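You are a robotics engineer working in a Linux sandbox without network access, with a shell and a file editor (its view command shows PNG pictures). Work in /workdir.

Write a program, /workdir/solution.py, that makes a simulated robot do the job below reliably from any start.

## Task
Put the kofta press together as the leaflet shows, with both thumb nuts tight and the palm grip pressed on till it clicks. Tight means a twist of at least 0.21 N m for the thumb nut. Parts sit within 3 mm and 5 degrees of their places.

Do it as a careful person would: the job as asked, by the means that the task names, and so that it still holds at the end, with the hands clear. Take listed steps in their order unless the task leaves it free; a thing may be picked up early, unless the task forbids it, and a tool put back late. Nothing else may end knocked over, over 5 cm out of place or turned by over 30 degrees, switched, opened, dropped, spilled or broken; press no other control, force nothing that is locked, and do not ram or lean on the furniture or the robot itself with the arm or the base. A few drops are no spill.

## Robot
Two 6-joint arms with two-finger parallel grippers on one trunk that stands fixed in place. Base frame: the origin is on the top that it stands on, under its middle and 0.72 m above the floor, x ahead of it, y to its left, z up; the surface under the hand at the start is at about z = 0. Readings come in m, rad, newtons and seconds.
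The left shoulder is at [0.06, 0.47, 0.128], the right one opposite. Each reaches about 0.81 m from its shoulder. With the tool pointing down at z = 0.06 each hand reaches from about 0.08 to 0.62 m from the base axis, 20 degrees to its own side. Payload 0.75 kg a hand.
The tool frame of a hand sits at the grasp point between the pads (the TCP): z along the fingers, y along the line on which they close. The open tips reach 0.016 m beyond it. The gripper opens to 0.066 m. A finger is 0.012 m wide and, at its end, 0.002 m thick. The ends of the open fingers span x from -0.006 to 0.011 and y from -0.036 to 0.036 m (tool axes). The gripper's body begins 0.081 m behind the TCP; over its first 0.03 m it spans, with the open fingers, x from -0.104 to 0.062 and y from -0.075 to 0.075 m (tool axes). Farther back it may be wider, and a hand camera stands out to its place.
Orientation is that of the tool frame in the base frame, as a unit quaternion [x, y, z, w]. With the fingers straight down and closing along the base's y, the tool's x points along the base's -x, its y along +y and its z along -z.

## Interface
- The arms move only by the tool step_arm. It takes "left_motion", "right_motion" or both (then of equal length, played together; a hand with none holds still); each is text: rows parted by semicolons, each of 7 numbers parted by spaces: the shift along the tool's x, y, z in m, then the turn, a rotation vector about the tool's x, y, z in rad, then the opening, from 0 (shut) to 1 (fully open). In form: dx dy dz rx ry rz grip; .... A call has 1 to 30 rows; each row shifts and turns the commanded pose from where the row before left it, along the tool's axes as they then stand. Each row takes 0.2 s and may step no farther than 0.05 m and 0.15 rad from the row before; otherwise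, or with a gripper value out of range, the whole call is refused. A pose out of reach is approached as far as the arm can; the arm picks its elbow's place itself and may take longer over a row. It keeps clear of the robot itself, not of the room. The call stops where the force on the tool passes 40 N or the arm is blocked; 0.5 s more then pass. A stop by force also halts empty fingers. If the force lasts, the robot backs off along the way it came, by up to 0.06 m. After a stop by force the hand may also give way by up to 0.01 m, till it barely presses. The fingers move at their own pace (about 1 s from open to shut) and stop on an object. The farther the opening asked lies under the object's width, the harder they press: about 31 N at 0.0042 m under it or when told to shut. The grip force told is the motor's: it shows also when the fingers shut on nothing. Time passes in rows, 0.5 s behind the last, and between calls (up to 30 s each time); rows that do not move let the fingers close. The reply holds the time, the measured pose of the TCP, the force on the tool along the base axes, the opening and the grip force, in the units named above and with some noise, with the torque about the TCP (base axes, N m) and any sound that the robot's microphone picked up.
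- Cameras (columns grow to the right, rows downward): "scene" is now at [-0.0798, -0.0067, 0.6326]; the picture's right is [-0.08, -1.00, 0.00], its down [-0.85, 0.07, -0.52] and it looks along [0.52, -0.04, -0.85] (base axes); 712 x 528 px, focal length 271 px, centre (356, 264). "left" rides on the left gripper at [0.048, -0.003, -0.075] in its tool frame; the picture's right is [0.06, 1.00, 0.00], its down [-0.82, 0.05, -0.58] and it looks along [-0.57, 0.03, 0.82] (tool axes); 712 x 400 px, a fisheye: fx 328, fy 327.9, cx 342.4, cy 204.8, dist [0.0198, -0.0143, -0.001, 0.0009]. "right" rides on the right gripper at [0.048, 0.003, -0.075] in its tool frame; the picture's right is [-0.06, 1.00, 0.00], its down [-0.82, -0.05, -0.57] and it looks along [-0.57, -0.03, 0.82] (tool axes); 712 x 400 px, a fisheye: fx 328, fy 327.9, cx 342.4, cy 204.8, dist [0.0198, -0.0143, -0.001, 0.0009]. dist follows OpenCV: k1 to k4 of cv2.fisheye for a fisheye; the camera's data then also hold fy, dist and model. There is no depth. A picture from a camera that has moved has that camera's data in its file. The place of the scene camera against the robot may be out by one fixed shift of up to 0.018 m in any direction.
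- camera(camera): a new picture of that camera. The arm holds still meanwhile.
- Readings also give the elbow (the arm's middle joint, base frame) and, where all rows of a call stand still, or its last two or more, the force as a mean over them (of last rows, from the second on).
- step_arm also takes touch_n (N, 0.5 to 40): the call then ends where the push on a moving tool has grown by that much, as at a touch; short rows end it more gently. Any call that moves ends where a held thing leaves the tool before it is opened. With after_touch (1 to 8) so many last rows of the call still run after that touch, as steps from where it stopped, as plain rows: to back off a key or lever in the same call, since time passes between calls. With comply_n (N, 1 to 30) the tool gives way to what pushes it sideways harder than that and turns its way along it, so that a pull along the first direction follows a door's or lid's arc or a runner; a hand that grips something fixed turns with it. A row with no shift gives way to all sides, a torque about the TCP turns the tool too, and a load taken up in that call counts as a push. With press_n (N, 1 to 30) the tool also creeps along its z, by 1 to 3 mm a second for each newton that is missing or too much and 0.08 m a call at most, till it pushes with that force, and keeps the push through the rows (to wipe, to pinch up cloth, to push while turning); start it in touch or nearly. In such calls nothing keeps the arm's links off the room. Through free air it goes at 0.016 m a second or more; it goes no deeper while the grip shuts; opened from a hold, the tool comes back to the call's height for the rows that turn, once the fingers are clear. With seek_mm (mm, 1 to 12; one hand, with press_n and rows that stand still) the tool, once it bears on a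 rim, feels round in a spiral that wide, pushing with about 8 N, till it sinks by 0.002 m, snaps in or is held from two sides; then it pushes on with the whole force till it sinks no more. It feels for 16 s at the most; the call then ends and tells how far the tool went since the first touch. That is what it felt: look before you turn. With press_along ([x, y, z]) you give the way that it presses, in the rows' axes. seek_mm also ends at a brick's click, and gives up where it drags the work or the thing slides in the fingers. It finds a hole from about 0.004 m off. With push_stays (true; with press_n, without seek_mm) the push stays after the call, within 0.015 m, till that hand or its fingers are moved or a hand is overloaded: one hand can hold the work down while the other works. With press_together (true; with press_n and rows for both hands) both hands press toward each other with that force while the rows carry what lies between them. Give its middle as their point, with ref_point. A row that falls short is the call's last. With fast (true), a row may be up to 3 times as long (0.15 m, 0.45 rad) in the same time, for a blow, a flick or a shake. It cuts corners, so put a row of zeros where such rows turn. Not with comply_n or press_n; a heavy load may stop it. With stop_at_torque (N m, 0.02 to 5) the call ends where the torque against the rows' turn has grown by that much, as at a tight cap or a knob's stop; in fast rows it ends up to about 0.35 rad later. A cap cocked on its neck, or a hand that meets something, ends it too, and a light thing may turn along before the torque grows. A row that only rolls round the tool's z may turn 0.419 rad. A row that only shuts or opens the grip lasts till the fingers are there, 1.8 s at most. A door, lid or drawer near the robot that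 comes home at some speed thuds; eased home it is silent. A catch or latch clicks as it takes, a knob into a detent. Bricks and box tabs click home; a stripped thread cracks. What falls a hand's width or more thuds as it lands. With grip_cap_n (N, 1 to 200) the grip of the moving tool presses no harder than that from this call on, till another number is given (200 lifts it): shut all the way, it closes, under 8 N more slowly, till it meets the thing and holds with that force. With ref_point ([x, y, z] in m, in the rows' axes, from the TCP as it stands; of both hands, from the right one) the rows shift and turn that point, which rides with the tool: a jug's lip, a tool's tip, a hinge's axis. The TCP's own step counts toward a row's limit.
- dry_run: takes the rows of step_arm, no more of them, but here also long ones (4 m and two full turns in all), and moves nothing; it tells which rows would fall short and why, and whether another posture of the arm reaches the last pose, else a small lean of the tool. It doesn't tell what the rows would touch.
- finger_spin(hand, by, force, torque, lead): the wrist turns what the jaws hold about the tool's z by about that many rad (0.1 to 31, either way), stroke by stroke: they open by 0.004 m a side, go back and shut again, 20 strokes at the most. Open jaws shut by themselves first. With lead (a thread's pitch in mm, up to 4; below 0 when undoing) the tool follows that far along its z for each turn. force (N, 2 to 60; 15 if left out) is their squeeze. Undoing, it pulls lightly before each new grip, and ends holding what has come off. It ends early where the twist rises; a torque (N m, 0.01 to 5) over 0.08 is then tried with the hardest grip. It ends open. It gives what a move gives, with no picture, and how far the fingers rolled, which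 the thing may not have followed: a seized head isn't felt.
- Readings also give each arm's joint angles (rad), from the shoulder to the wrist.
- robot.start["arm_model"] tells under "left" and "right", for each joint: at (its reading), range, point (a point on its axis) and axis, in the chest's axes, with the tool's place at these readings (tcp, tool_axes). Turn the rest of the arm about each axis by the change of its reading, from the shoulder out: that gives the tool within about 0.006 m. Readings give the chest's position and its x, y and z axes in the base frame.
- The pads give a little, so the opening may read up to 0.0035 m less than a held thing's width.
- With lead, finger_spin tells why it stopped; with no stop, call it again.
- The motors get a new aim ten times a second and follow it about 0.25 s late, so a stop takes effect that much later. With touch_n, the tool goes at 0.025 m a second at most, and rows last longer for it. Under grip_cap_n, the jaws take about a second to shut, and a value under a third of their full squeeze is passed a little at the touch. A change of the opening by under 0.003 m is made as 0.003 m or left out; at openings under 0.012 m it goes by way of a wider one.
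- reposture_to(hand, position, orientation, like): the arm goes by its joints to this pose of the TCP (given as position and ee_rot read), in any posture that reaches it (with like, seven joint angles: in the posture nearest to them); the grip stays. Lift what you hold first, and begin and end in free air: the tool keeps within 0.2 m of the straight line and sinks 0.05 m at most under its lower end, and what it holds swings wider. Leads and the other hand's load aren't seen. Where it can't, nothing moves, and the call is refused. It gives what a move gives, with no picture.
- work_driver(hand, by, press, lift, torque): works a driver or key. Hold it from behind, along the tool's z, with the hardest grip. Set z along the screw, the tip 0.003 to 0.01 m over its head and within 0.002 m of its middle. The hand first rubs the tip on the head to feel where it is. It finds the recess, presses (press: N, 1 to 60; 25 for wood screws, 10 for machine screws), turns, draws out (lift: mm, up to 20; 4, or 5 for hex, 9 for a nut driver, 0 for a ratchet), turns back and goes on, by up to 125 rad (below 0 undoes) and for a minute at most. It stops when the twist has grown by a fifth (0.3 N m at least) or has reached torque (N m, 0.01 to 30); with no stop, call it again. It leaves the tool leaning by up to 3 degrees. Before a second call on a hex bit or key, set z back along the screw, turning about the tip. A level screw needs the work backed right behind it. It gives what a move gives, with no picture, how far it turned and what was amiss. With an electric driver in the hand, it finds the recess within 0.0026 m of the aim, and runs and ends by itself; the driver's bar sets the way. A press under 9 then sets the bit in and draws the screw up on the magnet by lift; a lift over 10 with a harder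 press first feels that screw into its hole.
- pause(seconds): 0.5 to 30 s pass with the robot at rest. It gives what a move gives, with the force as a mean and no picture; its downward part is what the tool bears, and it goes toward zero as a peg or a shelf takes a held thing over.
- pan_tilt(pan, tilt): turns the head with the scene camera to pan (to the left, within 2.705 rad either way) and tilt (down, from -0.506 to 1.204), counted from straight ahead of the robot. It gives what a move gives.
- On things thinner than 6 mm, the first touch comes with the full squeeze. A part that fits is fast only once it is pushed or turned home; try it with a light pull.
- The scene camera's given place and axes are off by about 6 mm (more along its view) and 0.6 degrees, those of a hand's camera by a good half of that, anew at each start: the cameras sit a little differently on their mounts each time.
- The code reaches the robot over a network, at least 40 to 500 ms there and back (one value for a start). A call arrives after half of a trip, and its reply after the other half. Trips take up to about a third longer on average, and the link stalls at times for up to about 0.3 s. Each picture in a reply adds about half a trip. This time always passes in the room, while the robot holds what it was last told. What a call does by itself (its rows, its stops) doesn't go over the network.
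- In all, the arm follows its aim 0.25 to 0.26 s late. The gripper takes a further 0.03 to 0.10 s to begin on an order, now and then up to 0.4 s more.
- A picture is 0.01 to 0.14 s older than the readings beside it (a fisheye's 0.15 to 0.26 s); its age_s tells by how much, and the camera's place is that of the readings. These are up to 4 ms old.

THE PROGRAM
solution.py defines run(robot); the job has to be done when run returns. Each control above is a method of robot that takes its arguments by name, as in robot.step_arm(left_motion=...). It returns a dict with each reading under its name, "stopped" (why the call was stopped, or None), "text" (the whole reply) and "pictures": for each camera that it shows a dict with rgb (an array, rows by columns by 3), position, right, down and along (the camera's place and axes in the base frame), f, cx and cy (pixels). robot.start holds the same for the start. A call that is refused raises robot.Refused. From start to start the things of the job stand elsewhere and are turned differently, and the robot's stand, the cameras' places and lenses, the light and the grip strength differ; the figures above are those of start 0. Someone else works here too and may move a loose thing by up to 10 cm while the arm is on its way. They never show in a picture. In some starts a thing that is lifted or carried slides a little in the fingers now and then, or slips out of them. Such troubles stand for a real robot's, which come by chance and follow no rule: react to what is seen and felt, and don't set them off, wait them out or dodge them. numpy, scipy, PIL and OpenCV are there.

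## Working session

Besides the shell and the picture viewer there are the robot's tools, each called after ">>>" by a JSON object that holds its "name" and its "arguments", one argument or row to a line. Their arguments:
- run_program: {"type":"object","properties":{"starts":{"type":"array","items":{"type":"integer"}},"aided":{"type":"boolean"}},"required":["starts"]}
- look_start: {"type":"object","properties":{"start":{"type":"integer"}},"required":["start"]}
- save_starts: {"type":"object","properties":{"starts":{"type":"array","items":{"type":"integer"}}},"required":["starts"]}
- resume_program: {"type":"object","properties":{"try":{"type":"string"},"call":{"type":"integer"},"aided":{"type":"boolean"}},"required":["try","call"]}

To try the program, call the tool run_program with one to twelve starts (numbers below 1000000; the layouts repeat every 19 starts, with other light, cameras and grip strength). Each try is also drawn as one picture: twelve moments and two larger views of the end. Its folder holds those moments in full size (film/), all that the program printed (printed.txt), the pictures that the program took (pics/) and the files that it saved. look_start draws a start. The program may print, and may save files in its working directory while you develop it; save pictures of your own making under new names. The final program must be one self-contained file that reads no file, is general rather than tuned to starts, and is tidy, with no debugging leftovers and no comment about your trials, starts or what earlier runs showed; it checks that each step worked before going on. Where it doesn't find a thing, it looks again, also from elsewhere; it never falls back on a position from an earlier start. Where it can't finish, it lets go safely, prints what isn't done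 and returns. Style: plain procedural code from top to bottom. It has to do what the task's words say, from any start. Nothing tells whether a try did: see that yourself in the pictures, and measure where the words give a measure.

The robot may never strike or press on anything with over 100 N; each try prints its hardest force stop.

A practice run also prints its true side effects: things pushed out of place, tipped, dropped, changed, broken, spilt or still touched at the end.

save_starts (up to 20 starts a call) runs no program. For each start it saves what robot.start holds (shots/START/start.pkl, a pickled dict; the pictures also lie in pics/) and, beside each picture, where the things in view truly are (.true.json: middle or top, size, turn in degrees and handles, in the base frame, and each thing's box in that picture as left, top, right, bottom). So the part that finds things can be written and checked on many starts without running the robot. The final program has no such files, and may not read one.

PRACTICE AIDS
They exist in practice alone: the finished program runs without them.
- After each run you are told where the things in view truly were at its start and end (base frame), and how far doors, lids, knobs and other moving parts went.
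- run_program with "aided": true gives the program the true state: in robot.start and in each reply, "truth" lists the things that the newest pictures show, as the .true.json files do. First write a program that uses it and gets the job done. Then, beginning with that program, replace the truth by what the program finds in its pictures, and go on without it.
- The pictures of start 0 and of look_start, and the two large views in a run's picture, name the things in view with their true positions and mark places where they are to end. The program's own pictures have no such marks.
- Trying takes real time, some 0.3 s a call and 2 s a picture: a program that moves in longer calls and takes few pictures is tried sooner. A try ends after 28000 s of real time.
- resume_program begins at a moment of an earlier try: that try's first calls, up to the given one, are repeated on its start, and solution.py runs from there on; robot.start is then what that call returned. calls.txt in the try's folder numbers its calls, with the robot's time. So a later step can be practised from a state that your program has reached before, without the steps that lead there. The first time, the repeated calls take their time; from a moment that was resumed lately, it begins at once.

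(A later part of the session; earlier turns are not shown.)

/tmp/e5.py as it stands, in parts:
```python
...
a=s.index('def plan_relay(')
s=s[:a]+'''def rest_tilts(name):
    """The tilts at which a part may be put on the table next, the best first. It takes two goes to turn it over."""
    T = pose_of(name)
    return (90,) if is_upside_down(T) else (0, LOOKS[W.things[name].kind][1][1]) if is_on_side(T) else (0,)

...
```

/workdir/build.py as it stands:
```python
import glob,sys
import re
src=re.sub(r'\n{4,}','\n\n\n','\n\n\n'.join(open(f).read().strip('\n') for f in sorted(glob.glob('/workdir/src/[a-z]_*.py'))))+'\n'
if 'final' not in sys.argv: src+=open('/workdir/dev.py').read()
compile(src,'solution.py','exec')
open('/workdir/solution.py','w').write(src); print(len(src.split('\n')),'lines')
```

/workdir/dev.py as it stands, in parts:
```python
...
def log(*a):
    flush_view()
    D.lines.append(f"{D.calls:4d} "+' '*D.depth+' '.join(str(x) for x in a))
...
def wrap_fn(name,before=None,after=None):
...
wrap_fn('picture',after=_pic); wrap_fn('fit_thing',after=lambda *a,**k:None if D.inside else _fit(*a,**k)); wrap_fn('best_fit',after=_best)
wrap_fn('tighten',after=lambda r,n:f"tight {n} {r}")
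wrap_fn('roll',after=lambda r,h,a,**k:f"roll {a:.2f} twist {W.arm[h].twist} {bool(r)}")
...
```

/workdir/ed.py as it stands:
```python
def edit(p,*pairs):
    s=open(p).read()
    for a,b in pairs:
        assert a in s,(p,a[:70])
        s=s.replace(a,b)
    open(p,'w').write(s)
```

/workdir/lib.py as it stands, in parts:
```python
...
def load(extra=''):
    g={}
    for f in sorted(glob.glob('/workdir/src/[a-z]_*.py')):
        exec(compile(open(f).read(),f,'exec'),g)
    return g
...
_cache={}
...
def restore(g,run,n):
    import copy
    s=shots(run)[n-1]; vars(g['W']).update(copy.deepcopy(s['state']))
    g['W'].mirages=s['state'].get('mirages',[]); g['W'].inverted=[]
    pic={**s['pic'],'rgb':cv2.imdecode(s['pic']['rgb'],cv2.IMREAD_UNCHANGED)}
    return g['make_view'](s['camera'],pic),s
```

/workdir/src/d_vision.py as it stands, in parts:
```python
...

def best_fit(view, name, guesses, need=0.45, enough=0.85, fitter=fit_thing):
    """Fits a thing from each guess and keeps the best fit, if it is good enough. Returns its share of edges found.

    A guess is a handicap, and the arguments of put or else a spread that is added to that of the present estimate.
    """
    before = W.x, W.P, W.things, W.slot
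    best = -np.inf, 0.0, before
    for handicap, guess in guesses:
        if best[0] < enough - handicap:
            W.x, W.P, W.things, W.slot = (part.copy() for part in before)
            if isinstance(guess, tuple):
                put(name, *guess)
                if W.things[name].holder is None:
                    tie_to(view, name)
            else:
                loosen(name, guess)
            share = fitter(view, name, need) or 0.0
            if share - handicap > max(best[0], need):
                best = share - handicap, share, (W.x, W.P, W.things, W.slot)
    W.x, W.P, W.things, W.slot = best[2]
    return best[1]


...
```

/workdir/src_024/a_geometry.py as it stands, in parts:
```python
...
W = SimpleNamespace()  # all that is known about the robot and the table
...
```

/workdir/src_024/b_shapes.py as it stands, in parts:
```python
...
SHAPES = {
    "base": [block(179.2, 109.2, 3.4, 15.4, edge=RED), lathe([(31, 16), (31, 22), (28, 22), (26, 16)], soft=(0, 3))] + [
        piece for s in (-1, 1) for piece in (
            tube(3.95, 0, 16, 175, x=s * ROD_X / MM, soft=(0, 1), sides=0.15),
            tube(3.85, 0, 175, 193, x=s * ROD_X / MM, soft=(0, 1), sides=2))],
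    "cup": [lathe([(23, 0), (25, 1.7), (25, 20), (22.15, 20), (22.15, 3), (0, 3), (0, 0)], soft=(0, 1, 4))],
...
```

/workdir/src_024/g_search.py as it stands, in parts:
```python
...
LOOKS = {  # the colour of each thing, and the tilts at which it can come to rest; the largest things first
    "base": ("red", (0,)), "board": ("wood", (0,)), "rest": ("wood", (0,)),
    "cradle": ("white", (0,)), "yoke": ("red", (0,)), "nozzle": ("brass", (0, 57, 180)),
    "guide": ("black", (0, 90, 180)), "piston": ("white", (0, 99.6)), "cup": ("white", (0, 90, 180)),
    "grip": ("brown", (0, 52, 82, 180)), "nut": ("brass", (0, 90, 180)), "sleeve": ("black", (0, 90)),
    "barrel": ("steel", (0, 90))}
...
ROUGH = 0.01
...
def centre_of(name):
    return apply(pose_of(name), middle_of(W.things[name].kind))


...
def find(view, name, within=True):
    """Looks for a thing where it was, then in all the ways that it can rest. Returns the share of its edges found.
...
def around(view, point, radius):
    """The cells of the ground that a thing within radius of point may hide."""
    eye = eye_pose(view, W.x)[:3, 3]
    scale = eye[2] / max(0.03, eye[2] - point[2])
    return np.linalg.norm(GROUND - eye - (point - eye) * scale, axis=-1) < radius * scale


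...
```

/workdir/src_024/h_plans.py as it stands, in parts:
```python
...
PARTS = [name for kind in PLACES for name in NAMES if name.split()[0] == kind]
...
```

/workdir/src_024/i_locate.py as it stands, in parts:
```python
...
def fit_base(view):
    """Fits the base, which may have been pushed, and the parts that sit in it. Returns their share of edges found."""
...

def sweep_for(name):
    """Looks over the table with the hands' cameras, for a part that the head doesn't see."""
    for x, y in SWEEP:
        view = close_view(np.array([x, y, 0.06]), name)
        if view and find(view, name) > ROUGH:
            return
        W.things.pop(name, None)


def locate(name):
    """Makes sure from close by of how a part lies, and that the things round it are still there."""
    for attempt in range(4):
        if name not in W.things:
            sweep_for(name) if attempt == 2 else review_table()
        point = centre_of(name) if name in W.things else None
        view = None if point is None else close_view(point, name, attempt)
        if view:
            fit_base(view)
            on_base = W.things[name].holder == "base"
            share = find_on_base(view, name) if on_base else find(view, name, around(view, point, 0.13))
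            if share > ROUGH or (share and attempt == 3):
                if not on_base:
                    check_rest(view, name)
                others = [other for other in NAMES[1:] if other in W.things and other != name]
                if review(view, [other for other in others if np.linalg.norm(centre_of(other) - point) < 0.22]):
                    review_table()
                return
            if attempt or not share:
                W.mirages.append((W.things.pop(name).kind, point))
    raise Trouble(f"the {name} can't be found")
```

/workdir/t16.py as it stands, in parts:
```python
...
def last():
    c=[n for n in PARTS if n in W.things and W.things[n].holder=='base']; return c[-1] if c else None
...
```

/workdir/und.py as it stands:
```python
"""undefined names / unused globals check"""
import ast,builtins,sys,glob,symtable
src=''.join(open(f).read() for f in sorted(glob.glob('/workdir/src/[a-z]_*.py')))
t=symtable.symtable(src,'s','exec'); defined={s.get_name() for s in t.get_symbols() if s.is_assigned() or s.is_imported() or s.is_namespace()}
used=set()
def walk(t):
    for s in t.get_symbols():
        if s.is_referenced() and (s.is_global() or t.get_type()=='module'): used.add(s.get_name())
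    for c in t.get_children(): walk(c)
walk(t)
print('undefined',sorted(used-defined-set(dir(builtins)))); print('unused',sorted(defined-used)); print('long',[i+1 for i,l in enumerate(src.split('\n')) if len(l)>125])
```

```bash
cd /workdir && python - <<'E'
from ed import edit
edit('src/d_vision.py',
('''def best_fit(view, name, guesses''','''def is_sunk(name):
    """Whether the estimate has a loose thing lower than the table lets it lie."""
    thing = W.things[name]
    return thing.holder is None and centre_of(name)[2] < SHAPES[thing.kind][0].half.min() / 2


def best_fit(view, name, guesses'''),
('''            if share - handicap > max(best[0], need):
''','''            if share - handicap > max(best[0], need) and not is_sunk(name):
'''))
edit('src/i_locate.py',
('''def sweep_for(name):''','''def is_mistaken(view, name, share):
    """Whether another loose part of its colour fits better where a part seems to be. If so, that one is noted there."""
    kind, within = W.things[name].kind, around(view, centre_of(name), 0.03)
    before = W.x, W.P, W.things, W.slot
    for other in sorted(PARTS, key=lambda other: other in W.things):
        rival, is_loose = other.split()[0], other not in W.things or not W.things[other].holder
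        if share < 0.8 and is_loose and rival != kind and LOOKS[rival][0] == LOOKS[kind][0]:
            W.things = {key: thing for key, thing in W.things.items() if key not in (name, other)}
            if find(view, other, within) > max(0.62, share + 0.1):
                return True
            W.x, W.P, W.things, W.slot = before
    return False


def sweep_for(name):'''),
('''            if share > ROUGH or (share and attempt == 3):
''','''            if share and not on_base and is_mistaken(view, name, share):
                continue
            if share > ROUGH or (share and attempt == 3):
'''))
edit('dev.py',("wrap_fn('tighten',","wrap_fn('is_mistaken',after=lambda r,v,n,s:f'MISTAKEN {n} {s:.2f}' if r else '')\nwrap_fn('tighten',"))
E
sed -n '/^def put/,/^def spread_of/p' src/c_estimate.py | head -3; cat > t49.py <<'E'
"""rival test on the close views of locate"""
import sys,glob,re,os,time,numpy as np
from lib import *
import lib
g=load(); W=g['W']; globals().update({k:v for k,v in g.items() if k[0]!='_'})
n=m=0; t0=time.process_time(); near=[]
_find=g['find']; last=[]
def spy(*a): r=_find(*a); last.append((a[1],round(float(r),2))); return r
for d in sys.argv[1:]:
    run=os.path.basename(d); lib._cache.clear(); L=open(d+'/log.txt').read().split('\n')
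    for i,l in enumerate(L):
        k=re.search(r'LOCATE (.+)',l)
        if not k: continue
        name=k.group(1).strip(); p=next((x for x in L[i:i+8] if ' pic ' in x and 'scene' not in x),None)
        if not p: continue
        v,s=restore(g,run,int(re.search(r'pic (\d+)',p).group(1)))
        if name not in W.things or W.things[name].holder: continue
        fit_base(v); sh=find(v,name,around(v,centre_of(name),0.13)); n+=1
        if not sh or sh>=0.8: continue
        m+=1; g['find']=spy; last.clear(); c=centre_of(name); r=is_mistaken(v,name,sh); g['find']=_find
        if r or any(x[1]>0.55 for x in last): print(run,s['n'],name,round(float(sh),2),r,last,'truly',min(s['truth'],key=lambda t:np.linalg.norm((c-t['centre'])[:2]))['name'])
print(n,m,'cpu',round(time.process_time()-t0))
E
export OMP_NUM_THREADS=1; (python t49.py runs/re103 runs/024_start{39,40,43,44,49,50} > a.txt 2>&1 & python t49.py runs/024_start5{1,2,3,4,5,6} > b.txt 2>&1; wait); cat a.txt b.txt
```

```text
def put(name, T, spread, holder=None, pivot=0.0):
    """Notes that a thing is at T: in the base frame, in a hand, or on another thing.

re103 14 piston 0.01 True [('cup', 0.95)] truly drip cup
re103 25 cup 0.01 True [('cradle', 0.0), ('piston', 0.81)] truly piston
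187 83 cpu 335
189 81 cpu 403
```

```bash
cd /workdir && ls && ls src old && wc -l src/*.py && awk 'length>120' src/*.py; python und.py
```

```text
__pycache__
a.txt
b.txt
build.py
crop.py
dev.py
e1.py
ed.py
explore1.py
explore2.py
f13.sh
f9.sh
last.py
lg.sh
lib.py
lw.sh
meas.py
mk_drops.py
old
pics
replay.py
resume.py
runs
sh.py
shots
solution.py
src
src_021
src_023
src_024
stalls.py
start0
t1.py
t10.py
t11.py
t12.py
t13.py
t14.py
t15.py
t16.py
t17.py
t18.py
t19.py
t2.py
t20.py
t21.py
t22.py
t23.py
t24.py
t25.py
t26.py
t27.py
t28.py
t29.py
t3.py
t30.py
t31.py
t32.py
t33.py
t34.py
t35.py
t36.py
t37.py
t38.py
t39.py
t4.py
t40.py
t41.py
t42.py
t43.py
t44.py
t45.py
t46.py
t47.py
t48.py
t49.py
t5.py
t6.py
t7.py
t8.py
t9.py
tr.py
tw.sh
und.py
v
vis.py
x1.py
x2.py
xb.py
old:
cal004.pkl
cal004b.pkl
cal1.py
cal2.py
cal3.py
cal4.py
cal5.py
cal6.py
final_025.py
fing.py
head0.py
i_skills_013.py
k_job_013.py
kin.py
sheet.py

src:
a_geometry.py
b_shapes.py
c_estimate.py
d_vision.py
e_motion.py
f_paths.py
g_search.py
h_plans.py
i_locate.py
j_skills.py
k_drag.py
l_nuts.py
m_job.py
    94 src/a_geometry.py
   147 src/b_shapes.py
   134 src/c_estimate.py
   324 src/d_vision.py
   120 src/e_motion.py
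   180 src/f_paths.py
   259 src/g_search.py
   252 src/h_plans.py
   134 src/i_locate.py
   277 src/j_skills.py
   117 src/k_drag.py
    80 src/l_nuts.py
   133 src/m_job.py
  2251 total
undefined []
unused ['run']
long []
```

```bash
cd /workdir && diff -r src_024 src
```

```text
diff -r src_024/d_vision.py src/d_vision.py
272a273,278
> def is_sunk(name):
>     """Whether the estimate has a loose thing lower than the table lets it lie."""
>     thing = W.things[name]
>     return thing.holder is None and centre_of(name)[2] < SHAPES[thing.kind][0].half.min() / 2
> 
> 
290c296
<             if share - handicap > max(best[0], need):
---
>             if share - handicap > max(best[0], need) and not is_sunk(name):
diff -r src_024/i_locate.py src/i_locate.py
88a89,102
> def is_mistaken(view, name, share):
>     """Whether another loose part of its colour fits better where a part seems to be. If so, that one is noted there."""
>     kind, within = W.things[name].kind, around(view, centre_of(name), 0.03)
>     before = W.x, W.P, W.things, W.slot
>     for other in sorted(PARTS, key=lambda other: other in W.things):
>         rival, is_loose = other.split()[0], other not in W.things or not W.things[other].holder
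>         if share < 0.8 and is_loose and rival != kind and LOOKS[rival][0] == LOOKS[kind][0]:
>             W.things = {key: thing for key, thing in W.things.items() if key not in (name, other)}
>             if find(view, other, within) > max(0.62, share + 0.1):
>                 return True
>             W.x, W.P, W.things, W.slot = before
>     return False
> 
> 
108a123,124
>             if share and not on_base and is_mistaken(view, name, share):
>                 continue
```

```bash
cd /workdir && python build.py final && wc -l solution.py && python -c "import ast;ast.parse(open('solution.py').read())" && grep -n -i -E "open\(|pickle|truth|DROPS|debug|start [0-9]|trial" solution.py; cp solution.py old/final_027.py; cp -r src src_027; sed -n 1,140p src/i_locate.py
```

```text
2252 lines
2251 solution.py
1389:        drops = (0, 20, 35, 48) if kind == "sleeve" and place.holder else (0, 7, 14) if slack > 0.1 else (0,)
1390:        for drop in np.array(drops) * MM:


# ---------------------------------------------------------------- keeping track of things

VIEWS = [(yaw, tilt) for yaw in (0, 40, -40, 80, -80) for tilt in (0, 20, 40, -15)]
SWEEP = [(0.35, 0), (0.15, 0.2), (0.15, -0.2), (0.35, 0.35), (0.35, -0.35), (0.58, 0), (0.58, 0.35), (0.58, -0.35),
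         (0.3, 0.58), (0.3, -0.58)]
COCKED = np.array([(15, 0, 0), (-15, 0, 0), (0, 15, 0), (0, -15, 0), (0, 0, 20), (0, 0, -20)]) * DEG
PLAY = spread_of(0.5, 0.7, 0.3, 0.4)  # of a part in its seat


def scene_view():
    for hand in SIDE:
        park(hand)
    return picture("scene")


def close_view(point, name, skip=0):
    """A picture of a point from close by. Each skip gives another viewpoint."""
    hands = sorted(SIDE, key=lambda hand: abs(distance_from(hand, point) - 0.4))
    first = 4 * skip % len(VIEWS)
    viewpoints = hands, point, (0.22, 0.28, 0.34), VIEWS[first:] + VIEWS[:first]
    return visit(*viewpoints, [name]) or visit(*viewpoints, W.things)


def fit_base(view):
    """Fits the base, which may have been pushed, and the parts that sit in it. Returns their share of edges found."""
    for name in W.fitted:
        put(name, W.things[name].anchor, PLAY, "base")
    shown = {name: thing_edges(view, W.things[name].kind, pose_of(name), solids([name]))[5].sum() + 1e-9
             for name in ["base"] + W.fitted}
    names = [name for name in sorted(shown, key=shown.get, reverse=True)[:4] if shown[name] > 25] or ["base"]

    def fit_press(view, _, need):
        shares = [fit_thing(view, name, need) or 0.0 for name in names]
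        return np.average(shares, weights=[shown[name] for name in names])

    in_view = look_up(view.lit, project(view, apply(inverse(eye_pose(view, W.x)), centre_of("base"))))
    guesses = [(0.0, 0 * SHIFTED)] + [(0.1, SHIFTED)] * int(in_view or sum(shown.values()) > 100)
    return best_fit(view, "base", guesses + [(0.22, 7 * SHIFTED)] * int(in_view), fitter=fit_press)


def review(view, names):
    """Finds again those of the things that are lost or have left their places. Returns whether one is missing."""
    for name in names:
        if name not in W.things or (W.things[name].holder is None and is_gone(view, name)):
            if not find(view, name):
                W.things.pop(name, None)
    return any(name not in W.things for name in names)


def review_table():
    view = scene_view()
    if fit_base(view) < 0.55:
        former = heading(pose_of("base"))
        find(view, "base")
        if abs(wrap(heading(pose_of("base")) - former)) > np.pi / 2:
            W.things["base"].anchor = W.things["base"].anchor @ turn("z", np.pi)
    if "leaflet" not in W.things or is_gone(view, "leaflet"):
        find_leaflet(view)
    review(view, NAMES[1:])


def locate_base():
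    for skip in range(3):
        view = close_view(pose_of("base")[:3, 3] + UP * 0.1, "base", skip)
        if view and fit_base(view) > 0.55:
            return view
        review_table()
    raise Trouble("the base can't be made out")


def find_on_base(view, name, highest=0.2, need=0.6):
    """Looks for a part at its place in the press, on the way down to it, and cocked on a rim.

    Returns the share of its edges found.
    """
    kind, guesses = name.split()[0], []
    middle, stuck = middle_of(kind)[2], 0.25 if kind == "sleeve" else 0.06  # a sleeve is too loose to stick
    for place in places_on_base(name)[::len(YAWS)]:
        for height in np.arange(0, min(highest, place.entries[0]) + 5 * MM, 9 * MM):
            T = moved(place.pose, UP * height)
            guesses.append((stuck * (height > 0), (T, spread_of(1.5, 3, 2, 1), "base", middle)))
        for height, cocked in itertools.product(place.entries, COCKED):
            guesses.append((0.1, (moved(place.pose, UP * height, cocked), spread_of(3, 4, 6, 8), "base", middle)))
    return best_fit(view, name, sorted(guesses, key=lambda guess: guess[0]), need, fitter=fit_coloured)


def is_mistaken(view, name, share):
    """Whether another loose part of its colour fits better where a part seems to be. If so, that one is noted there."""
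    kind, within = W.things[name].kind, around(view, centre_of(name), 0.03)
    before = W.x, W.P, W.things, W.slot
    for other in sorted(PARTS, key=lambda other: other in W.things):
        rival, is_loose = other.split()[0], other not in W.things or not W.things[other].holder
        if share < 0.8 and is_loose and rival != kind and LOOKS[rival][0] == LOOKS[kind][0]:
            W.things = {key: thing for key, thing in W.things.items() if key not in (name, other)}
            if find(view, other, within) > max(0.62, share + 0.1):
                return True
            W.x, W.P, W.things, W.slot = before
    return False


def sweep_for(name):
    """Looks over the table with the hands' cameras, for a part that the head doesn't see."""
    for x, y in SWEEP:
        view = close_view(np.array([x, y, 0.06]), name)
        if view and find(view, name) > ROUGH:
            return
        W.things.pop(name, None)


def locate(name):
    """Makes sure from close by of how a part lies, and that the things round it are still there."""
    for attempt in range(4):
        if name not in W.things:
            sweep_for(name) if attempt == 2 else review_table()
        point = centre_of(name) if name in W.things else None
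        view = None if point is None else close_view(point, name, attempt)
        if view:
            fit_base(view)
            on_base = W.things[name].holder == "base"
            share = find_on_base(view, name) if on_base else find(view, name, around(view, point, 0.13))
            if share and not on_base and is_mistaken(view, name, share):
                continue
            if share > ROUGH or (share and attempt == 3):
                if not on_base:
                    check_rest(view, name)
                others = [other for other in NAMES[1:] if other in W.things and other != name]
                if review(view, [other for other in others if np.linalg.norm(centre_of(other) - point) < 0.22]):
                    review_table()
                return
            if attempt or not share:
                W.mirages.append((W.things.pop(name).kind, point))
    raise Trouble(f"the {name} can't be found")
```

>>> {"name": "run_program", "arguments": {
  "starts": [112,113,114,115,116,117,118,119,120,121,122,123]
}}

```text
start 112: the program ran to its end; ended at 1717 s after 941 calls; force stops 0; side effects: none; picture: runs/027_start112/film.png
truly, at the start (base frame, m): press base middle [0.322, 0.093, 0.096], turned -2.0 degrees; drip cup middle [0.323, -0.436, 0.01], turned -9.0 degrees; leg sleeve middle [0.528, 0.079, 0.025], turned 69.0 degrees; leg sleeve middle [0.562, -0.007, 0.025], turned -170.0 degrees; ring cradle middle [0.417, 0.267, 0.02], turned -79.0 degrees; brass nozzle middle [0.199, 0.287, 0.022], turned -74.0 degrees; steel barrel middle [0.518, -0.206, 0.04], turned 161.0 degrees; piston middle [0.34, -0.265, 0.066], turned -3.0 degrees; barrel guide middle [0.494, -0.098, 0.009], turned -105.0 degrees; yoke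 bar middle [0.505, 0.285, 0.02], turned -79.0 degrees; thumb nut middle [0.368, -0.336, 0.007], turned 174.0 degrees; thumb nut middle [0.382, -0.02, 0.007], turned -19.0 degrees; palm grip middle [0.422, -0.42, 0.014], turned 13.0 degrees; wooden rest middle [0.456, 0.275, 0.008], turned -79.0 degrees; drying board middle [0.264, 0.308, 0.022], turned -88.0 degrees; leaflet middle [0.701, 0.22, 0.133], turned -88.0 degrees
truly, at the end (base frame, m): press base middle [0.323, 0.095, 0.096], turned -2.0 degrees; drip cup middle [0.323, 0.096, 0.026], turned -115.0 degrees; leg sleeve middle [0.261, 0.098, 0.041], turned -52.0 degrees; ring cradle middle [0.323, 0.096, 0.07], turned 178.0 degrees; brass nozzle middle [0.323, 0.096, 0.068], turned -77.0 degrees; steel barrel middle [0.322, 0.096, 0.118], turned -67.0 degrees; piston middle [0.322, 0.096, 0.144], turned -82.0 degrees; barrel guide middle [0.322, 0.097, 0.159], turned -122.0 degrees; yoke bar middle [0.323, 0.096, 0.172], turned -2.0 degrees; thumb nut middle [0.385, 0.093, 0.182], turned 169.0 degrees; thumb nut middle [0.261, 0.098, 0.184], turned -50.0 degrees; palm grip middle [0.322, 0.096, 0.212], turned -94.0 degrees; drying board middle [0.264, 0.308, 0.022], turned -88.0 degrees
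The press is assembled.

start 113: the program ran to its end; ended at 1929 s after 1029 calls; force stops 0; side effects: none; picture: runs/027_start113/film.png
truly, at the start (base frame, m): press base middle [0.578, -0.051, 0.096], turned 2.0 degrees; drip cup middle [0.376, -0.133, 0.01], turned -3.0 degrees; leg sleeve middle [0.179, 0.253, 0.025], turned 173.0 degrees; leg sleeve middle [0.35, -0.041, 0.025], turned 114.0 degrees; ring cradle middle [0.402, 0.215, 0.02], turned -87.0 degrees; brass nozzle middle [0.181, 0.078, 0.022], turned 19.0 degrees; steel barrel middle [0.364, 0.051, 0.04], turned 45.0 degrees; piston middle [0.283, -0.053, 0.066], turned 163.0 degrees; barrel guide middle [0.294, -0.171, 0.009], turned 40.0 degrees; yoke bar middle [0.492, 0.219, 0.02], turned -87.0 degrees; thumb nut middle [0.206, -0.371, 0.007], turned 90.0 degrees; thumb nut middle [0.446, -0.295, 0.007], turned 128.0 degrees; palm grip middle [0.157, -0.2, 0.014], turned 109.0 degrees; drying board middle [0.275, 0.24, 0.022], turned -90.0 degrees; wooden rest middle [0.442, 0.217, 0.008], turned -87.0 degrees; leaflet middle [0.648, 0.275, 0.133], turned -94.0 degrees
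truly, at the end (base frame, m): press base middle [0.335, -0.164, 0.096], turned 23.0 degrees; drip cup middle [0.335, -0.163, 0.026], turned 22.0 degrees; leg sleeve middle [0.278, -0.187, 0.041], turned 60.0 degrees; leg sleeve middle [0.391, -0.139, 0.041], turned 12.0 degrees; ring cradle middle [0.334, -0.164, 0.07], turned -157.0 degrees; brass nozzle middle [0.334, -0.163, 0.068], turned -4.0 degrees; steel barrel middle [0.334, -0.163, 0.118], turned 38.0 degrees; piston middle [0.334, -0.163, 0.144], turned 139.0 degrees; barrel guide middle [0.334, -0.163, 0.159], turned 30.0 degrees; yoke bar middle [0.334, -0.164, 0.172], turned -158.0 degrees; thumb nut middle [0.277, -0.188, 0.183], turned -147.0 degrees; thumb nut middle [0.392, -0.14, 0.182], turned -89.0 degrees; palm grip middle [0.334, -0.163, 0.212], turned 86.0 degrees
Trouble: the cradle is not where it was
The press is assembled.

start 114: the program ran to its end; ended at 1919 s after 963 calls; force stops 0; side effects: none; picture: runs/027_start114/film.png
truly, at the start (base frame, m): press base middle [0.343, 0.095, 0.096], turned 116.0 degrees; drip cup middle [0.478, -0.216, 0.01], turned -94.0 degrees; leg sleeve middle [0.366, 0.428, 0.025], turned 159.0 degrees; leg sleeve middle [0.298, 0.338, 0.037], turned -17.0 degrees; ring cradle middle [0.397, 0.3, 0.02], turned -73.0 degrees; brass nozzle middle [0.181, 0.136, 0.022], turned -52.0 degrees; steel barrel middle [0.229, -0.361, 0.04], turned -124.0 degrees; piston middle [0.327, -0.197, 0.066], turned -39.0 degrees; barrel guide middle [0.318, -0.085, 0.009], turned 175.0 degrees; yoke bar middle [0.483, 0.326, 0.02], turned -73.0 degrees; thumb nut middle [0.476, 0.066, 0.007], turned -165.0 degrees; thumb nut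 middle [0.238, -0.06, 0.007], turned -123.0 degrees; palm grip middle [0.501, 0.171, 0.014], turned 151.0 degrees; drying board middle [0.252, 0.364, 0.022], turned -77.0 degrees; wooden rest middle [0.435, 0.312, 0.008], turned -73.0 degrees; leaflet middle [0.671, 0.357, 0.133], turned -93.0 degrees
truly, at the end (base frame, m): press base middle [0.312, 0.136, 0.096], turned 106.0 degrees; drip cup middle [0.312, 0.136, 0.026], turned -5.0 degrees; leg sleeve middle [0.295, 0.195, 0.041], turned -157.0 degrees; leg sleeve middle [0.329, 0.076, 0.041], turned 65.0 degrees; ring cradle middle [0.312, 0.135, 0.07], turned -74.0 degrees; brass nozzle middle [0.312, 0.135, 0.068], turned -7.0 degrees; steel barrel middle [0.312, 0.135, 0.118], turned 114.0 degrees; piston middle [0.312, 0.135, 0.144], turned 79.0 degrees; barrel guide middle [0.312, 0.134, 0.159], turned 172.0 degrees; yoke bar middle [0.312, 0.135, 0.172], turned -75.0 degrees; thumb nut middle [0.295, 0.195, 0.182], turned -32.0 degrees; thumb nut middle [0.329, 0.076, 0.184], turned 64.0 degrees; palm grip middle [0.312, 0.135, 0.212], turned 120.0 degrees; drying board middle [0.252, 0.364, 0.022], turned -77.0 degrees
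The press is assembled.

start 115: the program ran to its end; ended at 2032 s after 980 calls; force stops 0; side effects: none; picture: runs/027_start115/film.png
truly, at the start (base frame, m): press base middle [0.412, -0.152, 0.096], turned -174.0 degrees; drip cup middle [0.214, -0.02, 0.01], turned -141.0 degrees; leg sleeve middle [0.318, 0.143, 0.025], turned 138.0 degrees; leg sleeve middle [0.354, 0.084, 0.025], turned -133.0 degrees; ring cradle middle [0.376, 0.288, 0.02], turned -77.0 degrees; brass nozzle middle [0.203, 0.296, 0.035], turned -133.0 degrees; steel barrel middle [0.244, 0.084, 0.04], turned 171.0 degrees; piston middle [0.225, -0.281, 0.066], turned -179.0 degrees; barrel guide middle [0.441, -0.294, 0.009], turned -26.0 degrees; yoke bar middle [0.464, 0.308, 0.02], turned -77.0 degrees; thumb nut middle [0.225, -0.156, 0.007], turned 79.0 degrees; thumb nut middle [0.296, 0.023, 0.007], turned 87.0 degrees; palm grip middle [0.028, -0.24, 0.014], turned -34.0 degrees; wooden rest middle [0.415, 0.297, 0.008], turned -77.0 degrees; drying board middle [0.188, 0.288, 0.022], turned -120.0 degrees; leaflet middle [0.624, 0.28, 0.133], turned -89.0 degrees
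truly, at the end (base frame, m): press base middle [0.378, -0.169, 0.096], turned 177.0 degrees; drip cup middle [0.378, -0.168, 0.026], turned -175.0 degrees; leg sleeve middle [0.316, -0.165, 0.041], turned -22.0 degrees; leg sleeve middle [0.439, -0.172, 0.041], turned -163.0 degrees; ring cradle middle [0.378, -0.168, 0.07], turned 176.0 degrees; brass nozzle middle [0.377, -0.169, 0.068], turned 43.0 degrees; steel barrel middle [0.377, -0.168, 0.118], turned 122.0 degrees; piston middle [0.377, -0.168, 0.144], turned 176.0 degrees; barrel guide middle [0.377, -0.168, 0.159], turned -15.0 degrees; yoke bar middle [0.377, -0.168, 0.172], turned 177.0 degrees; thumb nut middle [0.439, -0.172, 0.182], turned 115.0 degrees; thumb nut middle [0.316, -0.165, 0.184], turned 40.0 degrees; palm grip middle [0.377, -0.168, 0.212], turned -98.0 degrees; drying board middle [0.188, 0.288, 0.022], turned -120.0 degrees; wooden rest middle [0.415, 0.297, 0.008], turned -77.0 degrees
The press is assembled.

start 116: the program ran to its end; ended at 1774 s after 898 calls; force stops 0; side effects: none; picture: runs/027_start116/film.png
truly, at the start (base frame, m): press base middle [0.286, -0.105, 0.096], turned 93.0 degrees; drip cup middle [0.449, 0.084, 0.01], turned 179.0 degrees; leg sleeve middle [0.055, 0.202, 0.025], turned -92.0 degrees; leg sleeve middle [0.414, -0.034, 0.025], turned -115.0 degrees; ring cradle middle [0.256, 0.248, 0.02], turned -71.0 degrees; brass nozzle middle [0.358, 0.077, 0.022], turned 81.0 degrees; steel barrel middle [0.167, -0.128, 0.04], turned -152.0 degrees; piston middle [0.498, -0.068, 0.066], turned 67.0 degrees; barrel guide middle [0.148, -0.343, 0.009], turned 7.0 degrees; yoke bar middle [0.341, 0.277, 0.02],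 turned -71.0 degrees; thumb nut middle [0.283, 0.088, 0.007], turned 68.0 degrees; thumb nut middle [0.336, -0.283, 0.007], turned -177.0 degrees; palm grip middle [0.153, -0.265, 0.014], turned -104.0 degrees; wooden rest middle [0.294, 0.261, 0.008], turned -71.0 degrees; leaflet middle [0.616, 0.245, 0.133], turned -88.0 degrees; drying board middle [0.108, 0.232, 0.022], turned -76.0 degrees
truly, at the end (base frame, m): press base middle [0.288, -0.105, 0.096], turned 93.0 degrees; drip cup middle [0.288, -0.105, 0.026], turned 123.0 degrees; leg sleeve middle [0.291, -0.167, 0.041], turned -53.0 degrees; leg sleeve middle [0.284, -0.044, 0.041], turned -139.0 degrees; ring cradle middle [0.288, -0.105, 0.07], turned -87.0 degrees; brass nozzle middle [0.288, -0.105, 0.068], turned -19.0 degrees; steel barrel middle [0.288, -0.105, 0.118], turned -162.0 degrees; piston middle [0.288, -0.105, 0.144], turned 87.0 degrees; barrel guide middle [0.288, -0.105, 0.159], turned 26.0 degrees; yoke bar middle [0.288, -0.106, 0.172], turned 93.0 degrees; thumb nut middle [0.284, -0.043, 0.183], turned 155.0 degrees; thumb nut middle [0.291, -0.167, 0.182], turned -13.0 degrees; palm grip middle [0.288, -0.105, 0.212], turned -98.0 degrees; wooden rest middle [0.294, 0.261, 0.008], turned -71.0 degrees
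The press is assembled.

start 117: the program ran to its end; ended at 1683 s after 894 calls; force stops 0; side effects: none; picture: runs/027_start117/film.png
truly, at the start (base frame, m): press base middle [0.291, -0.099, 0.096], turned 70.0 degrees; drip cup middle [0.605, -0.152, 0.01], turned -73.0 degrees; leg sleeve middle [0.498, -0.037, 0.025], turned 113.0 degrees; leg sleeve middle [0.533, -0.101, 0.025], turned -157.0 degrees; ring cradle middle [0.431, 0.174, 0.02], turned -68.0 degrees; brass nozzle middle [0.173, 0.334, 0.022], turned -12.0 degrees; steel barrel middle [0.472, -0.321, 0.04], turned 87.0 degrees; piston middle [0.192, -0.275, 0.066], turned -57.0 degrees; barrel guide middle [0.297, -0.475, 0.009], turned -52.0 degrees; yoke bar middle [0.515, 0.207, 0.02], turned -68.0 degrees; thumb nut middle [0.469, -0.431, 0.007], turned 91.0 degrees; thumb nut middle [0.32, -0.32, 0.007], turned -108.0 degrees; palm grip middle [0.648, -0.372, 0.014], turned 145.0 degrees; wooden rest middle [0.468, 0.189, 0.008], turned -68.0 degrees; drying board middle [0.255, 0.194, 0.022], turned -69.0 degrees; leaflet middle [0.708, 0.199, 0.133], turned -84.0 degrees
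truly, at the end (base frame, m): press base middle [0.291, -0.099, 0.096], turned 70.0 degrees; drip cup middle [0.291, -0.099, 0.026], turned 102.0 degrees; leg sleeve middle [0.27, -0.157, 0.041], turned 152.0 degrees; leg sleeve middle [0.312, -0.041, 0.041], turned -137.0 degrees; ring cradle middle [0.291, -0.099, 0.07], turned -111.0 degrees; brass nozzle middle [0.291, -0.098, 0.068], turned -166.0 degrees; steel barrel middle [0.291, -0.099, 0.118], turned 127.0 degrees; piston middle [0.291, -0.099, 0.144], turned -62.0 degrees; barrel guide middle [0.291, -0.099, 0.159], turned 4.0 degrees; yoke bar middle [0.291, -0.099, 0.172], turned -110.0 degrees; thumb nut middle [0.313, -0.041, 0.182], turned 165.0 degrees; thumb nut middle [0.27, -0.157, 0.183], turned 96.0 degrees; palm grip middle [0.291, -0.099, 0.212], turned -175.0 degrees
Trouble: the cradle is not between the fingers
The press is assembled.

start 118: the program ran to its end; ended at 1746 s after 931 calls; force stops 0; side effects: none; picture: runs/027_start118/film.png
truly, at the start (base frame, m): press base middle [0.393, 0.051, 0.096], turned -22.0 degrees; drip cup middle [0.622, -0.056, 0.01], turned 154.0 degrees; leg sleeve middle [0.237, 0.046, 0.025], turned -179.0 degrees; leg sleeve middle [0.199, 0.335, 0.037], turned -40.0 degrees; ring cradle middle [0.441, 0.296, 0.02], turned -97.0 degrees; brass nozzle middle [0.229, 0.123, 0.022], turned -77.0 degrees; steel barrel middle [0.461, -0.461, 0.04], turned 4.0 degrees; piston middle [0.386, -0.15, 0.066], turned -116.0 degrees; barrel guide middle [0.391, -0.299, 0.009], turned -115.0 degrees; yoke bar middle [0.53, 0.285, 0.02], turned -97.0 degrees; thumb nut middle [0.178, -0.071, 0.007], turned 162.0 degrees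; thumb nut middle [0.546, -0.278, 0.007], turned 2.0 degrees; palm grip middle [0.525, -0.112, 0.014], turned 40.0 degrees; drying board middle [0.255, 0.323, 0.022], turned -56.0 degrees; wooden rest middle [0.481, 0.291, 0.008], turned -97.0 degrees; leaflet middle [0.687, 0.324, 0.133], turned -89.0 degrees
truly, at the end (base frame, m): press base middle [0.352, 0.116, 0.096], turned 11.0 degrees; drip cup middle [0.352, 0.115, 0.026], turned -162.0 degrees; leg sleeve middle [0.291, 0.103, 0.041], turned 179.0 degrees; ring cradle middle [0.352, 0.116, 0.07], turned -169.0 degrees; brass nozzle middle [0.351, 0.117, 0.068], turned -19.0 degrees; steel barrel middle [0.352, 0.117, 0.118], turned -88.0 degrees; piston middle [0.351, 0.116, 0.144], turned -58.0 degrees; barrel guide middle [0.352, 0.116, 0.16], turned 168.0 degrees; yoke bar middle [0.352, 0.116, 0.172], turned -169.0 degrees; thumb nut middle [0.291, 0.104, 0.184], turned -101.0 degrees; thumb nut middle [0.413, 0.128, 0.182], turned -6.0 degrees; palm grip middle [0.352, 0.116, 0.212], turned 128.0 degrees; drying board middle [0.255, 0.323, 0.022], turned -56.0 degrees
Trouble: the nozzle is not where it was
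The press is assembled.

start 119: the program ran to its end; ended at 1772 s after 925 calls; force stops 0; side effects: none; picture: runs/027_start119/film.png
truly, at the start (base frame, m): press base middle [0.415, 0.064, 0.096], turned -90.0 degrees; drip cup middle [0.487, -0.112, 0.01], turned -152.0 degrees; leg sleeve middle [0.469, 0.473, 0.025], turned -41.0 degrees; leg sleeve middle [0.289, -0.007, 0.025], turned 71.0 degrees; ring cradle middle [0.438, 0.326, 0.02], turned -89.0 degrees; brass nozzle middle [0.25, 0.171, 0.022], turned -62.0 degrees; steel barrel middle [0.567, -0.011, 0.04], turned 34.0 degrees; piston middle [0.612, -0.225, 0.066], turned 63.0 degrees; barrel guide middle [0.415, -0.295, 0.009], turned -116.0 degrees; yoke bar middle [0.528, 0.327, 0.02], turned -89.0 degrees; thumb nut middle [0.259, 0.046, 0.007], turned 152.0 degrees; thumb nut middle [0.426, -0.208, 0.007], turned 101.0 degrees; palm grip middle [0.191, -0.262, 0.014], turned -67.0 degrees; wooden rest middle [0.478, 0.327, 0.008], turned -89.0 degrees; drying board middle [0.325, 0.39, 0.022], turned -90.0 degrees; leaflet middle [0.697, 0.464, 0.133], turned -86.0 degrees
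truly, at the end (base frame, m): press base middle [0.372, 0.131, 0.096], turned -127.0 degrees; drip cup middle [0.372, 0.131, 0.026], turned -129.0 degrees; leg sleeve middle [0.409, 0.18, 0.041], turned -44.0 degrees; leg sleeve middle [0.335, 0.082, 0.041], turned 75.0 degrees; ring cradle middle [0.372, 0.131, 0.07], turned -127.0 degrees; brass nozzle middle [0.371, 0.131, 0.068], turned -73.0 degrees; steel barrel middle [0.372, 0.131, 0.118], turned 10.0 degrees; barrel guide middle [0.372, 0.131, 0.159], turned 71.0 degrees; yoke bar middle [0.372, 0.131, 0.172], turned 53.0 degrees; thumb nut middle [0.409, 0.181, 0.184], turned 63.0 degrees; thumb nut middle [0.334, 0.082, 0.182], turned 90.0 degrees; palm grip middle [0.372, 0.131, 0.212], turned 107.0 degrees; drying board middle [0.325, 0.39, 0.022], turned -90.0 degrees
The press is assembled.

start 120: the program ran to its end; ended at 694 s after 365 calls; force stops 0; side effects: none; picture: runs/027_start120/film.png
truly, at the start (base frame, m): press base middle [0.545, 0.024, 0.096], turned 173.0 degrees; drip cup middle [0.242, -0.098, 0.01], turned 129.0 degrees; leg sleeve middle [0.362, 0.029, 0.025], turned 8.0 degrees; leg sleeve middle [0.595, 0.297, 0.025], turned -141.0 degrees; ring cradle middle [0.425, 0.292, 0.02], turned -88.0 degrees; brass nozzle middle [0.424, 0.448, 0.022], turned 4.0 degrees; steel barrel middle [0.263, 0.156, 0.04], turned 73.0 degrees; piston middle [0.431, -0.1, 0.066], turned -13.0 degrees; barrel guide middle [0.367, -0.249, 0.009], turned 162.0 degrees; yoke bar middle [0.515, 0.295, 0.02], turned -88.0 degrees; thumb nut middle [0.508, -0.248, 0.007], turned -78.0 degrees; thumb nut middle [0.44, -0.165, 0.007], turned -50.0 degrees; palm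 grip middle [0.304, 0.036, 0.014], turned -13.0 degrees; wooden rest middle [0.465, 0.293, 0.008], turned -88.0 degrees; drying board middle [0.325, 0.34, 0.022], turned -90.0 degrees; leaflet middle [0.727, 0.355, 0.133], turned -91.0 degrees
truly, at the end (base frame, m): press base middle [0.337, 0.07, 0.096], turned -146.0 degrees; drip cup middle [0.247, -0.102, 0.01], turned 126.0 degrees; leg sleeve middle [0.183, 0.008, 0.025], turned -8.0 degrees; leg sleeve middle [0.595, 0.297, 0.025], turned -141.0 degrees; ring cradle middle [0.425, 0.292, 0.02], turned -88.0 degrees; brass nozzle middle [0.424, 0.448, 0.022], turned 4.0 degrees; steel barrel middle [0.263, 0.156, 0.04], turned 73.0 degrees; piston middle [0.431, -0.1, 0.066], turned -13.0 degrees; barrel guide middle [0.367, -0.249, 0.009], turned 162.0 degrees; yoke bar middle [0.515, 0.295, 0.02], turned -88.0 degrees; thumb nut middle [0.508, -0.248, 0.007], turned -78.0 degrees; thumb nut middle [0.44, -0.165, 0.007], turned -50.0 degrees; palm grip middle [0.126, 0.13, 0.014], turned -44.0 degrees
e left arm was stopped on its way: out of reach
Trouble: the left arm was stopped on its way: out of reach
Trouble: the left arm was stopped on its way: out of reach
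Trouble: the left arm was stopped on its way: out of reach
Trouble: the left arm was stopped on its way: out of reach
Trouble: the left arm was stopped on its way: out of reach
Trouble: the left arm was stopped on its way: out of reach
Trouble: the left arm was stopped on its way: out of reach
Trouble: the left arm was stopped on its way: out of reach
Trouble: the left arm was stopped on its way: out of reach
Trouble: the left arm was stopped on its way: out of reach
Trouble: the left arm was stopped on its way: out of reach
Trouble: the left arm was stopped on its way: out of reach
Trouble: the left arm was stopped on its way: out of reach
Trouble: the left arm was stopped on its way: out of reach
Trouble: the left arm was stopped on its way: out of reach
Trouble: the left arm was stopped on its way: out of reach
Trouble: the left arm was stopped on its way: out of reach
Trouble: the left arm was stopped on its way: out of reach
Trouble: the left arm was stopped on its way: out of reach
Trouble: the left arm was stopped on its way: out of reach
Trouble: the left arm was stopped on its way: out of reach
Trouble: the left arm was stopped on its way: out of reach
Trouble: the left arm was stopped on its way: out of reach
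Trouble: the left arm was stopped on its way: out of reach
Trouble: the left arm was stopped on its way: out of reach
Trouble: the left arm was stopped on its way: out of reach
Trouble: the left arm was stopped on its way: out of reach
Trouble: the left arm was stopped on its way: out of reach
Trouble: the left arm was stopped on its way: out of reach
Trouble: the left arm was stopped on its way: out of reach
Trouble: the left arm was stopped on its way: out of reach
Trouble: the left arm was stopped on its way: out of reach
Trouble: the left arm was stopped on its way: out of reach
Trouble: the left arm was stopped on its way: out of reach
Trouble: the left arm was stopped on its way: out of reach
Trouble: the left arm was stopped on its way: out of reach
Trouble: the left arm was stopped on its way: out of reach
Not done: fitting the cup, fitting the sleeve, fitting the sleeve 2, fitting the cradle, fitting the nozzle, fitting the barrel, fitting the piston, fitting the guide, fitting the yoke, fitting the nut, fitting the nut 2, tightening the nuts, pressing on the palm grip

start 121: the program ran to its end; ended at 1823 s after 867 calls; force stops 0; side effects: none; picture: runs/027_start121/film.png
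truly, at the start (base frame, m): press base middle [0.226, -0.053, 0.096], turned -27.0 degrees; drip cup middle [0.537, -0.133, 0.01], turned -2.0 degrees; leg sleeve middle [0.294, 0.262, 0.037], turned -131.0 degrees; leg sleeve middle [0.241, 0.126, 0.025], turned 37.0 degrees; ring cradle middle [0.388, 0.307, 0.02], turned -98.0 degrees; brass nozzle middle [0.175, 0.361, 0.022], turned -117.0 degrees; steel barrel middle [0.311, -0.318, 0.04], turned 73.0 degrees; piston middle [0.333, 0.084, 0.066], turned 173.0 degrees; barrel guide middle [0.34, -0.213, 0.009], turned 172.0 degrees; yoke bar middle [0.478, 0.295, 0.02], turned -98.0 degrees; thumb nut middle [0.448, -0.18, 0.007], turned 174.0 degrees; thumb nut middle [0.615, -0.05, 0.007], turned -67.0 degrees; palm grip middle [0.421, 0.018, 0.014], turned 19.0 degrees; wooden rest middle [0.428, 0.301, 0.008], turned -98.0 degrees; drying board middle [0.279, 0.316, 0.022], turned -90.0 degrees; leaflet middle [0.682, 0.299, 0.133], turned -88.0 degrees
truly, at the end (base frame, m): press base middle [0.226, -0.054, 0.096], turned -27.0 degrees; drip cup middle [0.226, -0.054, 0.026], turned -148.0 degrees; leg sleeve middle [0.282, -0.082, 0.041], turned 9.0 degrees; leg sleeve middle [0.171, -0.026, 0.041], turned 45.0 degrees; ring cradle middle [0.226, -0.055, 0.07], turned 153.0 degrees; brass nozzle middle [0.226, -0.054, 0.068], turned -53.0 degrees; steel barrel middle [0.225, -0.054, 0.118], turned 152.0 degrees; barrel guide middle [0.225, -0.054, 0.159], turned -139.0 degrees; yoke bar middle [0.225, -0.055, 0.172], turned 153.0 degrees; thumb nut middle [0.281, -0.082, 0.183], turned -1.0 degrees; thumb nut middle [0.17, -0.026, 0.182], turned 121.0 degrees; palm grip middle [0.225, -0.054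, 0.212], turned 23.0 degrees; drying board middle [0.279, 0.316, 0.022], turned -90.0 degrees; wooden rest middle [0.428, 0.301, 0.008], turned -98.0 degrees
The press is assembled.

start 122: the program ran to its end; ended at 2829 s after 1254 calls; force stops 0; side effects: none; picture: runs/027_start122/film.png
truly, at the start (base frame, m): press base middle [0.322, 0.005, 0.096], turned 141.0 degrees; drip cup middle [0.215, -0.171, 0.01], turned -30.0 degrees; leg sleeve middle [0.244, 0.365, 0.025], turned 119.0 degrees; leg sleeve middle [0.44, 0.136, 0.025], turned -24.0 degrees; ring cradle middle [0.289, 0.242, 0.02], turned -83.0 degrees; brass nozzle middle [0.058, 0.15, 0.022], turned -102.0 degrees; steel barrel middle [0.137, 0.04, 0.04], turned -158.0 degrees; piston middle [0.087, -0.168, 0.066], turned -15.0 degrees; barrel guide middle [0.228, -0.482, 0.009], turned 78.0 degrees; yoke bar middle [0.379, 0.253, 0.02], turned -83.0 degrees; thumb nut middle [0.342, -0.323, 0.007], turned -174.0 degrees; thumb nut middle [0.291, -0.14, 0.007], turned 52.0 degrees; palm grip middle [0.082, -0.331, 0.014], turned -34.0 degrees; wooden rest middle [0.329, 0.247, 0.008], turned -83.0 degrees; leaflet middle [0.576, 0.257, 0.133], turned -89.0 degrees; drying board middle [0.093, 0.238, 0.022], turned -62.0 degrees
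truly, at the end (base frame, m): press base middle [0.437, -0.185, 0.096], turned 126.0 degrees; drip cup middle [0.437, -0.185, 0.026], turned -99.0 degrees; leg sleeve middle [0.402, -0.135, 0.041], turned -136.0 degrees; leg sleeve middle [0.473, -0.235, 0.041], turned 12.0 degrees; ring cradle middle [0.437, -0.186, 0.07], turned -54.0 degrees; brass nozzle middle [0.437, -0.185, 0.068], turned 4.0 degrees; steel barrel middle [0.437, -0.186, 0.118], turned -156.0 degrees; piston middle [0.437, -0.185, 0.144], turned -69.0 degrees; barrel guide middle [0.437, -0.186, 0.159], turned -68.0 degrees; yoke bar middle [0.437, -0.186, 0.172], turned 126.0 degrees; thumb nut middle [0.401, -0.135, 0.182], turned -105.0 degrees; thumb nut middle [0.474, -0.235, 0.184], turned -46.0 degrees; palm grip middle [0.437, -0.185, 0.212], turned 47.0 degrees
Trouble: the right arm was stopped on its way: stopped in row 6 (right hand): the held thing left the tool; the commanded pose is now the measured one
Trouble: the nozzle is not where it was
Trouble: the nozzle is not where it was
Trouble: the nozzle can't be found
Trouble: the nozzle can't be found
Trouble: the nozzle can't be found
Trouble: the guide is not where it was
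The press is assembled.

start 123: the program ran to its end; ended at 1969 s after 1026 calls; force stops 0; side effects: none; picture: runs/027_start123/film.png
truly, at the start (base frame, m): press base middle [0.332, -0.094, 0.096], turned 175.0 degrees; drip cup middle [0.3, 0.094, 0.01], turned -160.0 degrees; leg sleeve middle [0.488, 0.385, 0.025], turned 160.0 degrees; leg sleeve middle [0.472, 0.02, 0.025], turned -122.0 degrees; ring cradle middle [0.463, 0.243, 0.02], turned -102.0 degrees; brass nozzle middle [0.211, 0.42, 0.022], turned 29.0 degrees; steel barrel middle [0.311, -0.227, 0.04], turned 157.0 degrees; piston middle [0.121, -0.296, 0.066], turned -54.0 degrees; barrel guide middle [0.455, -0.222, 0.009], turned 88.0 degrees; yoke bar middle [0.551, 0.225, 0.02], turned -102.0 degrees; thumb nut middle [0.581, -0.098, 0.007], turned -172.0 degrees; thumb nut middle [0.427, -0.334, 0.007], turned -123.0 degrees; palm grip middle [0.628, -0.197, 0.014], turned 167.0 degrees; drying board middle [0.24, 0.266, 0.022], turned -85.0 degrees; wooden rest middle [0.502, 0.235, 0.008], turned -102.0 degrees; leaflet middle [0.714, 0.234, 0.133], turned -94.0 degrees
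truly, at the end (base frame, m): press base middle [0.332, -0.097, 0.096], turned 172.0 degrees; drip cup middle [0.333, -0.097, 0.026], turned -80.0 degrees; leg sleeve middle [0.272, -0.088, 0.041], turned -57.0 degrees; leg sleeve middle [0.394, -0.105, 0.041], turned -106.0 degrees; ring cradle middle [0.332, -0.096, 0.07], turned 172.0 degrees; brass nozzle middle [0.332, -0.096, 0.068], turned 125.0 degrees; steel barrel middle [0.332, -0.097, 0.118], turned 148.0 degrees; piston middle [0.332, -0.097, 0.144], turned 44.0 degrees; barrel guide middle [0.332, -0.097, 0.159], turned 97.0 degrees; yoke bar middle [0.332, -0.097, 0.172], turned 172.0 degrees; thumb nut middle [0.394, -0.105, 0.184], turned -3.0 degrees; thumb nut middle [0.271, -0.088, 0.182], turned -17.0 degrees; palm grip middle [0.332, -0.097, 0.212], turned -172.0 degrees; drying board middle [0.24, 0.266, 0.022], turned -85.0 degrees
Trouble: the right arm was stopped on its way: stopped in row 9 (right hand): the held thing left the tool; the commanded pose is now the measured one
Trouble: the right arm was stopped on its way: out of reach
The press is assembled.
```

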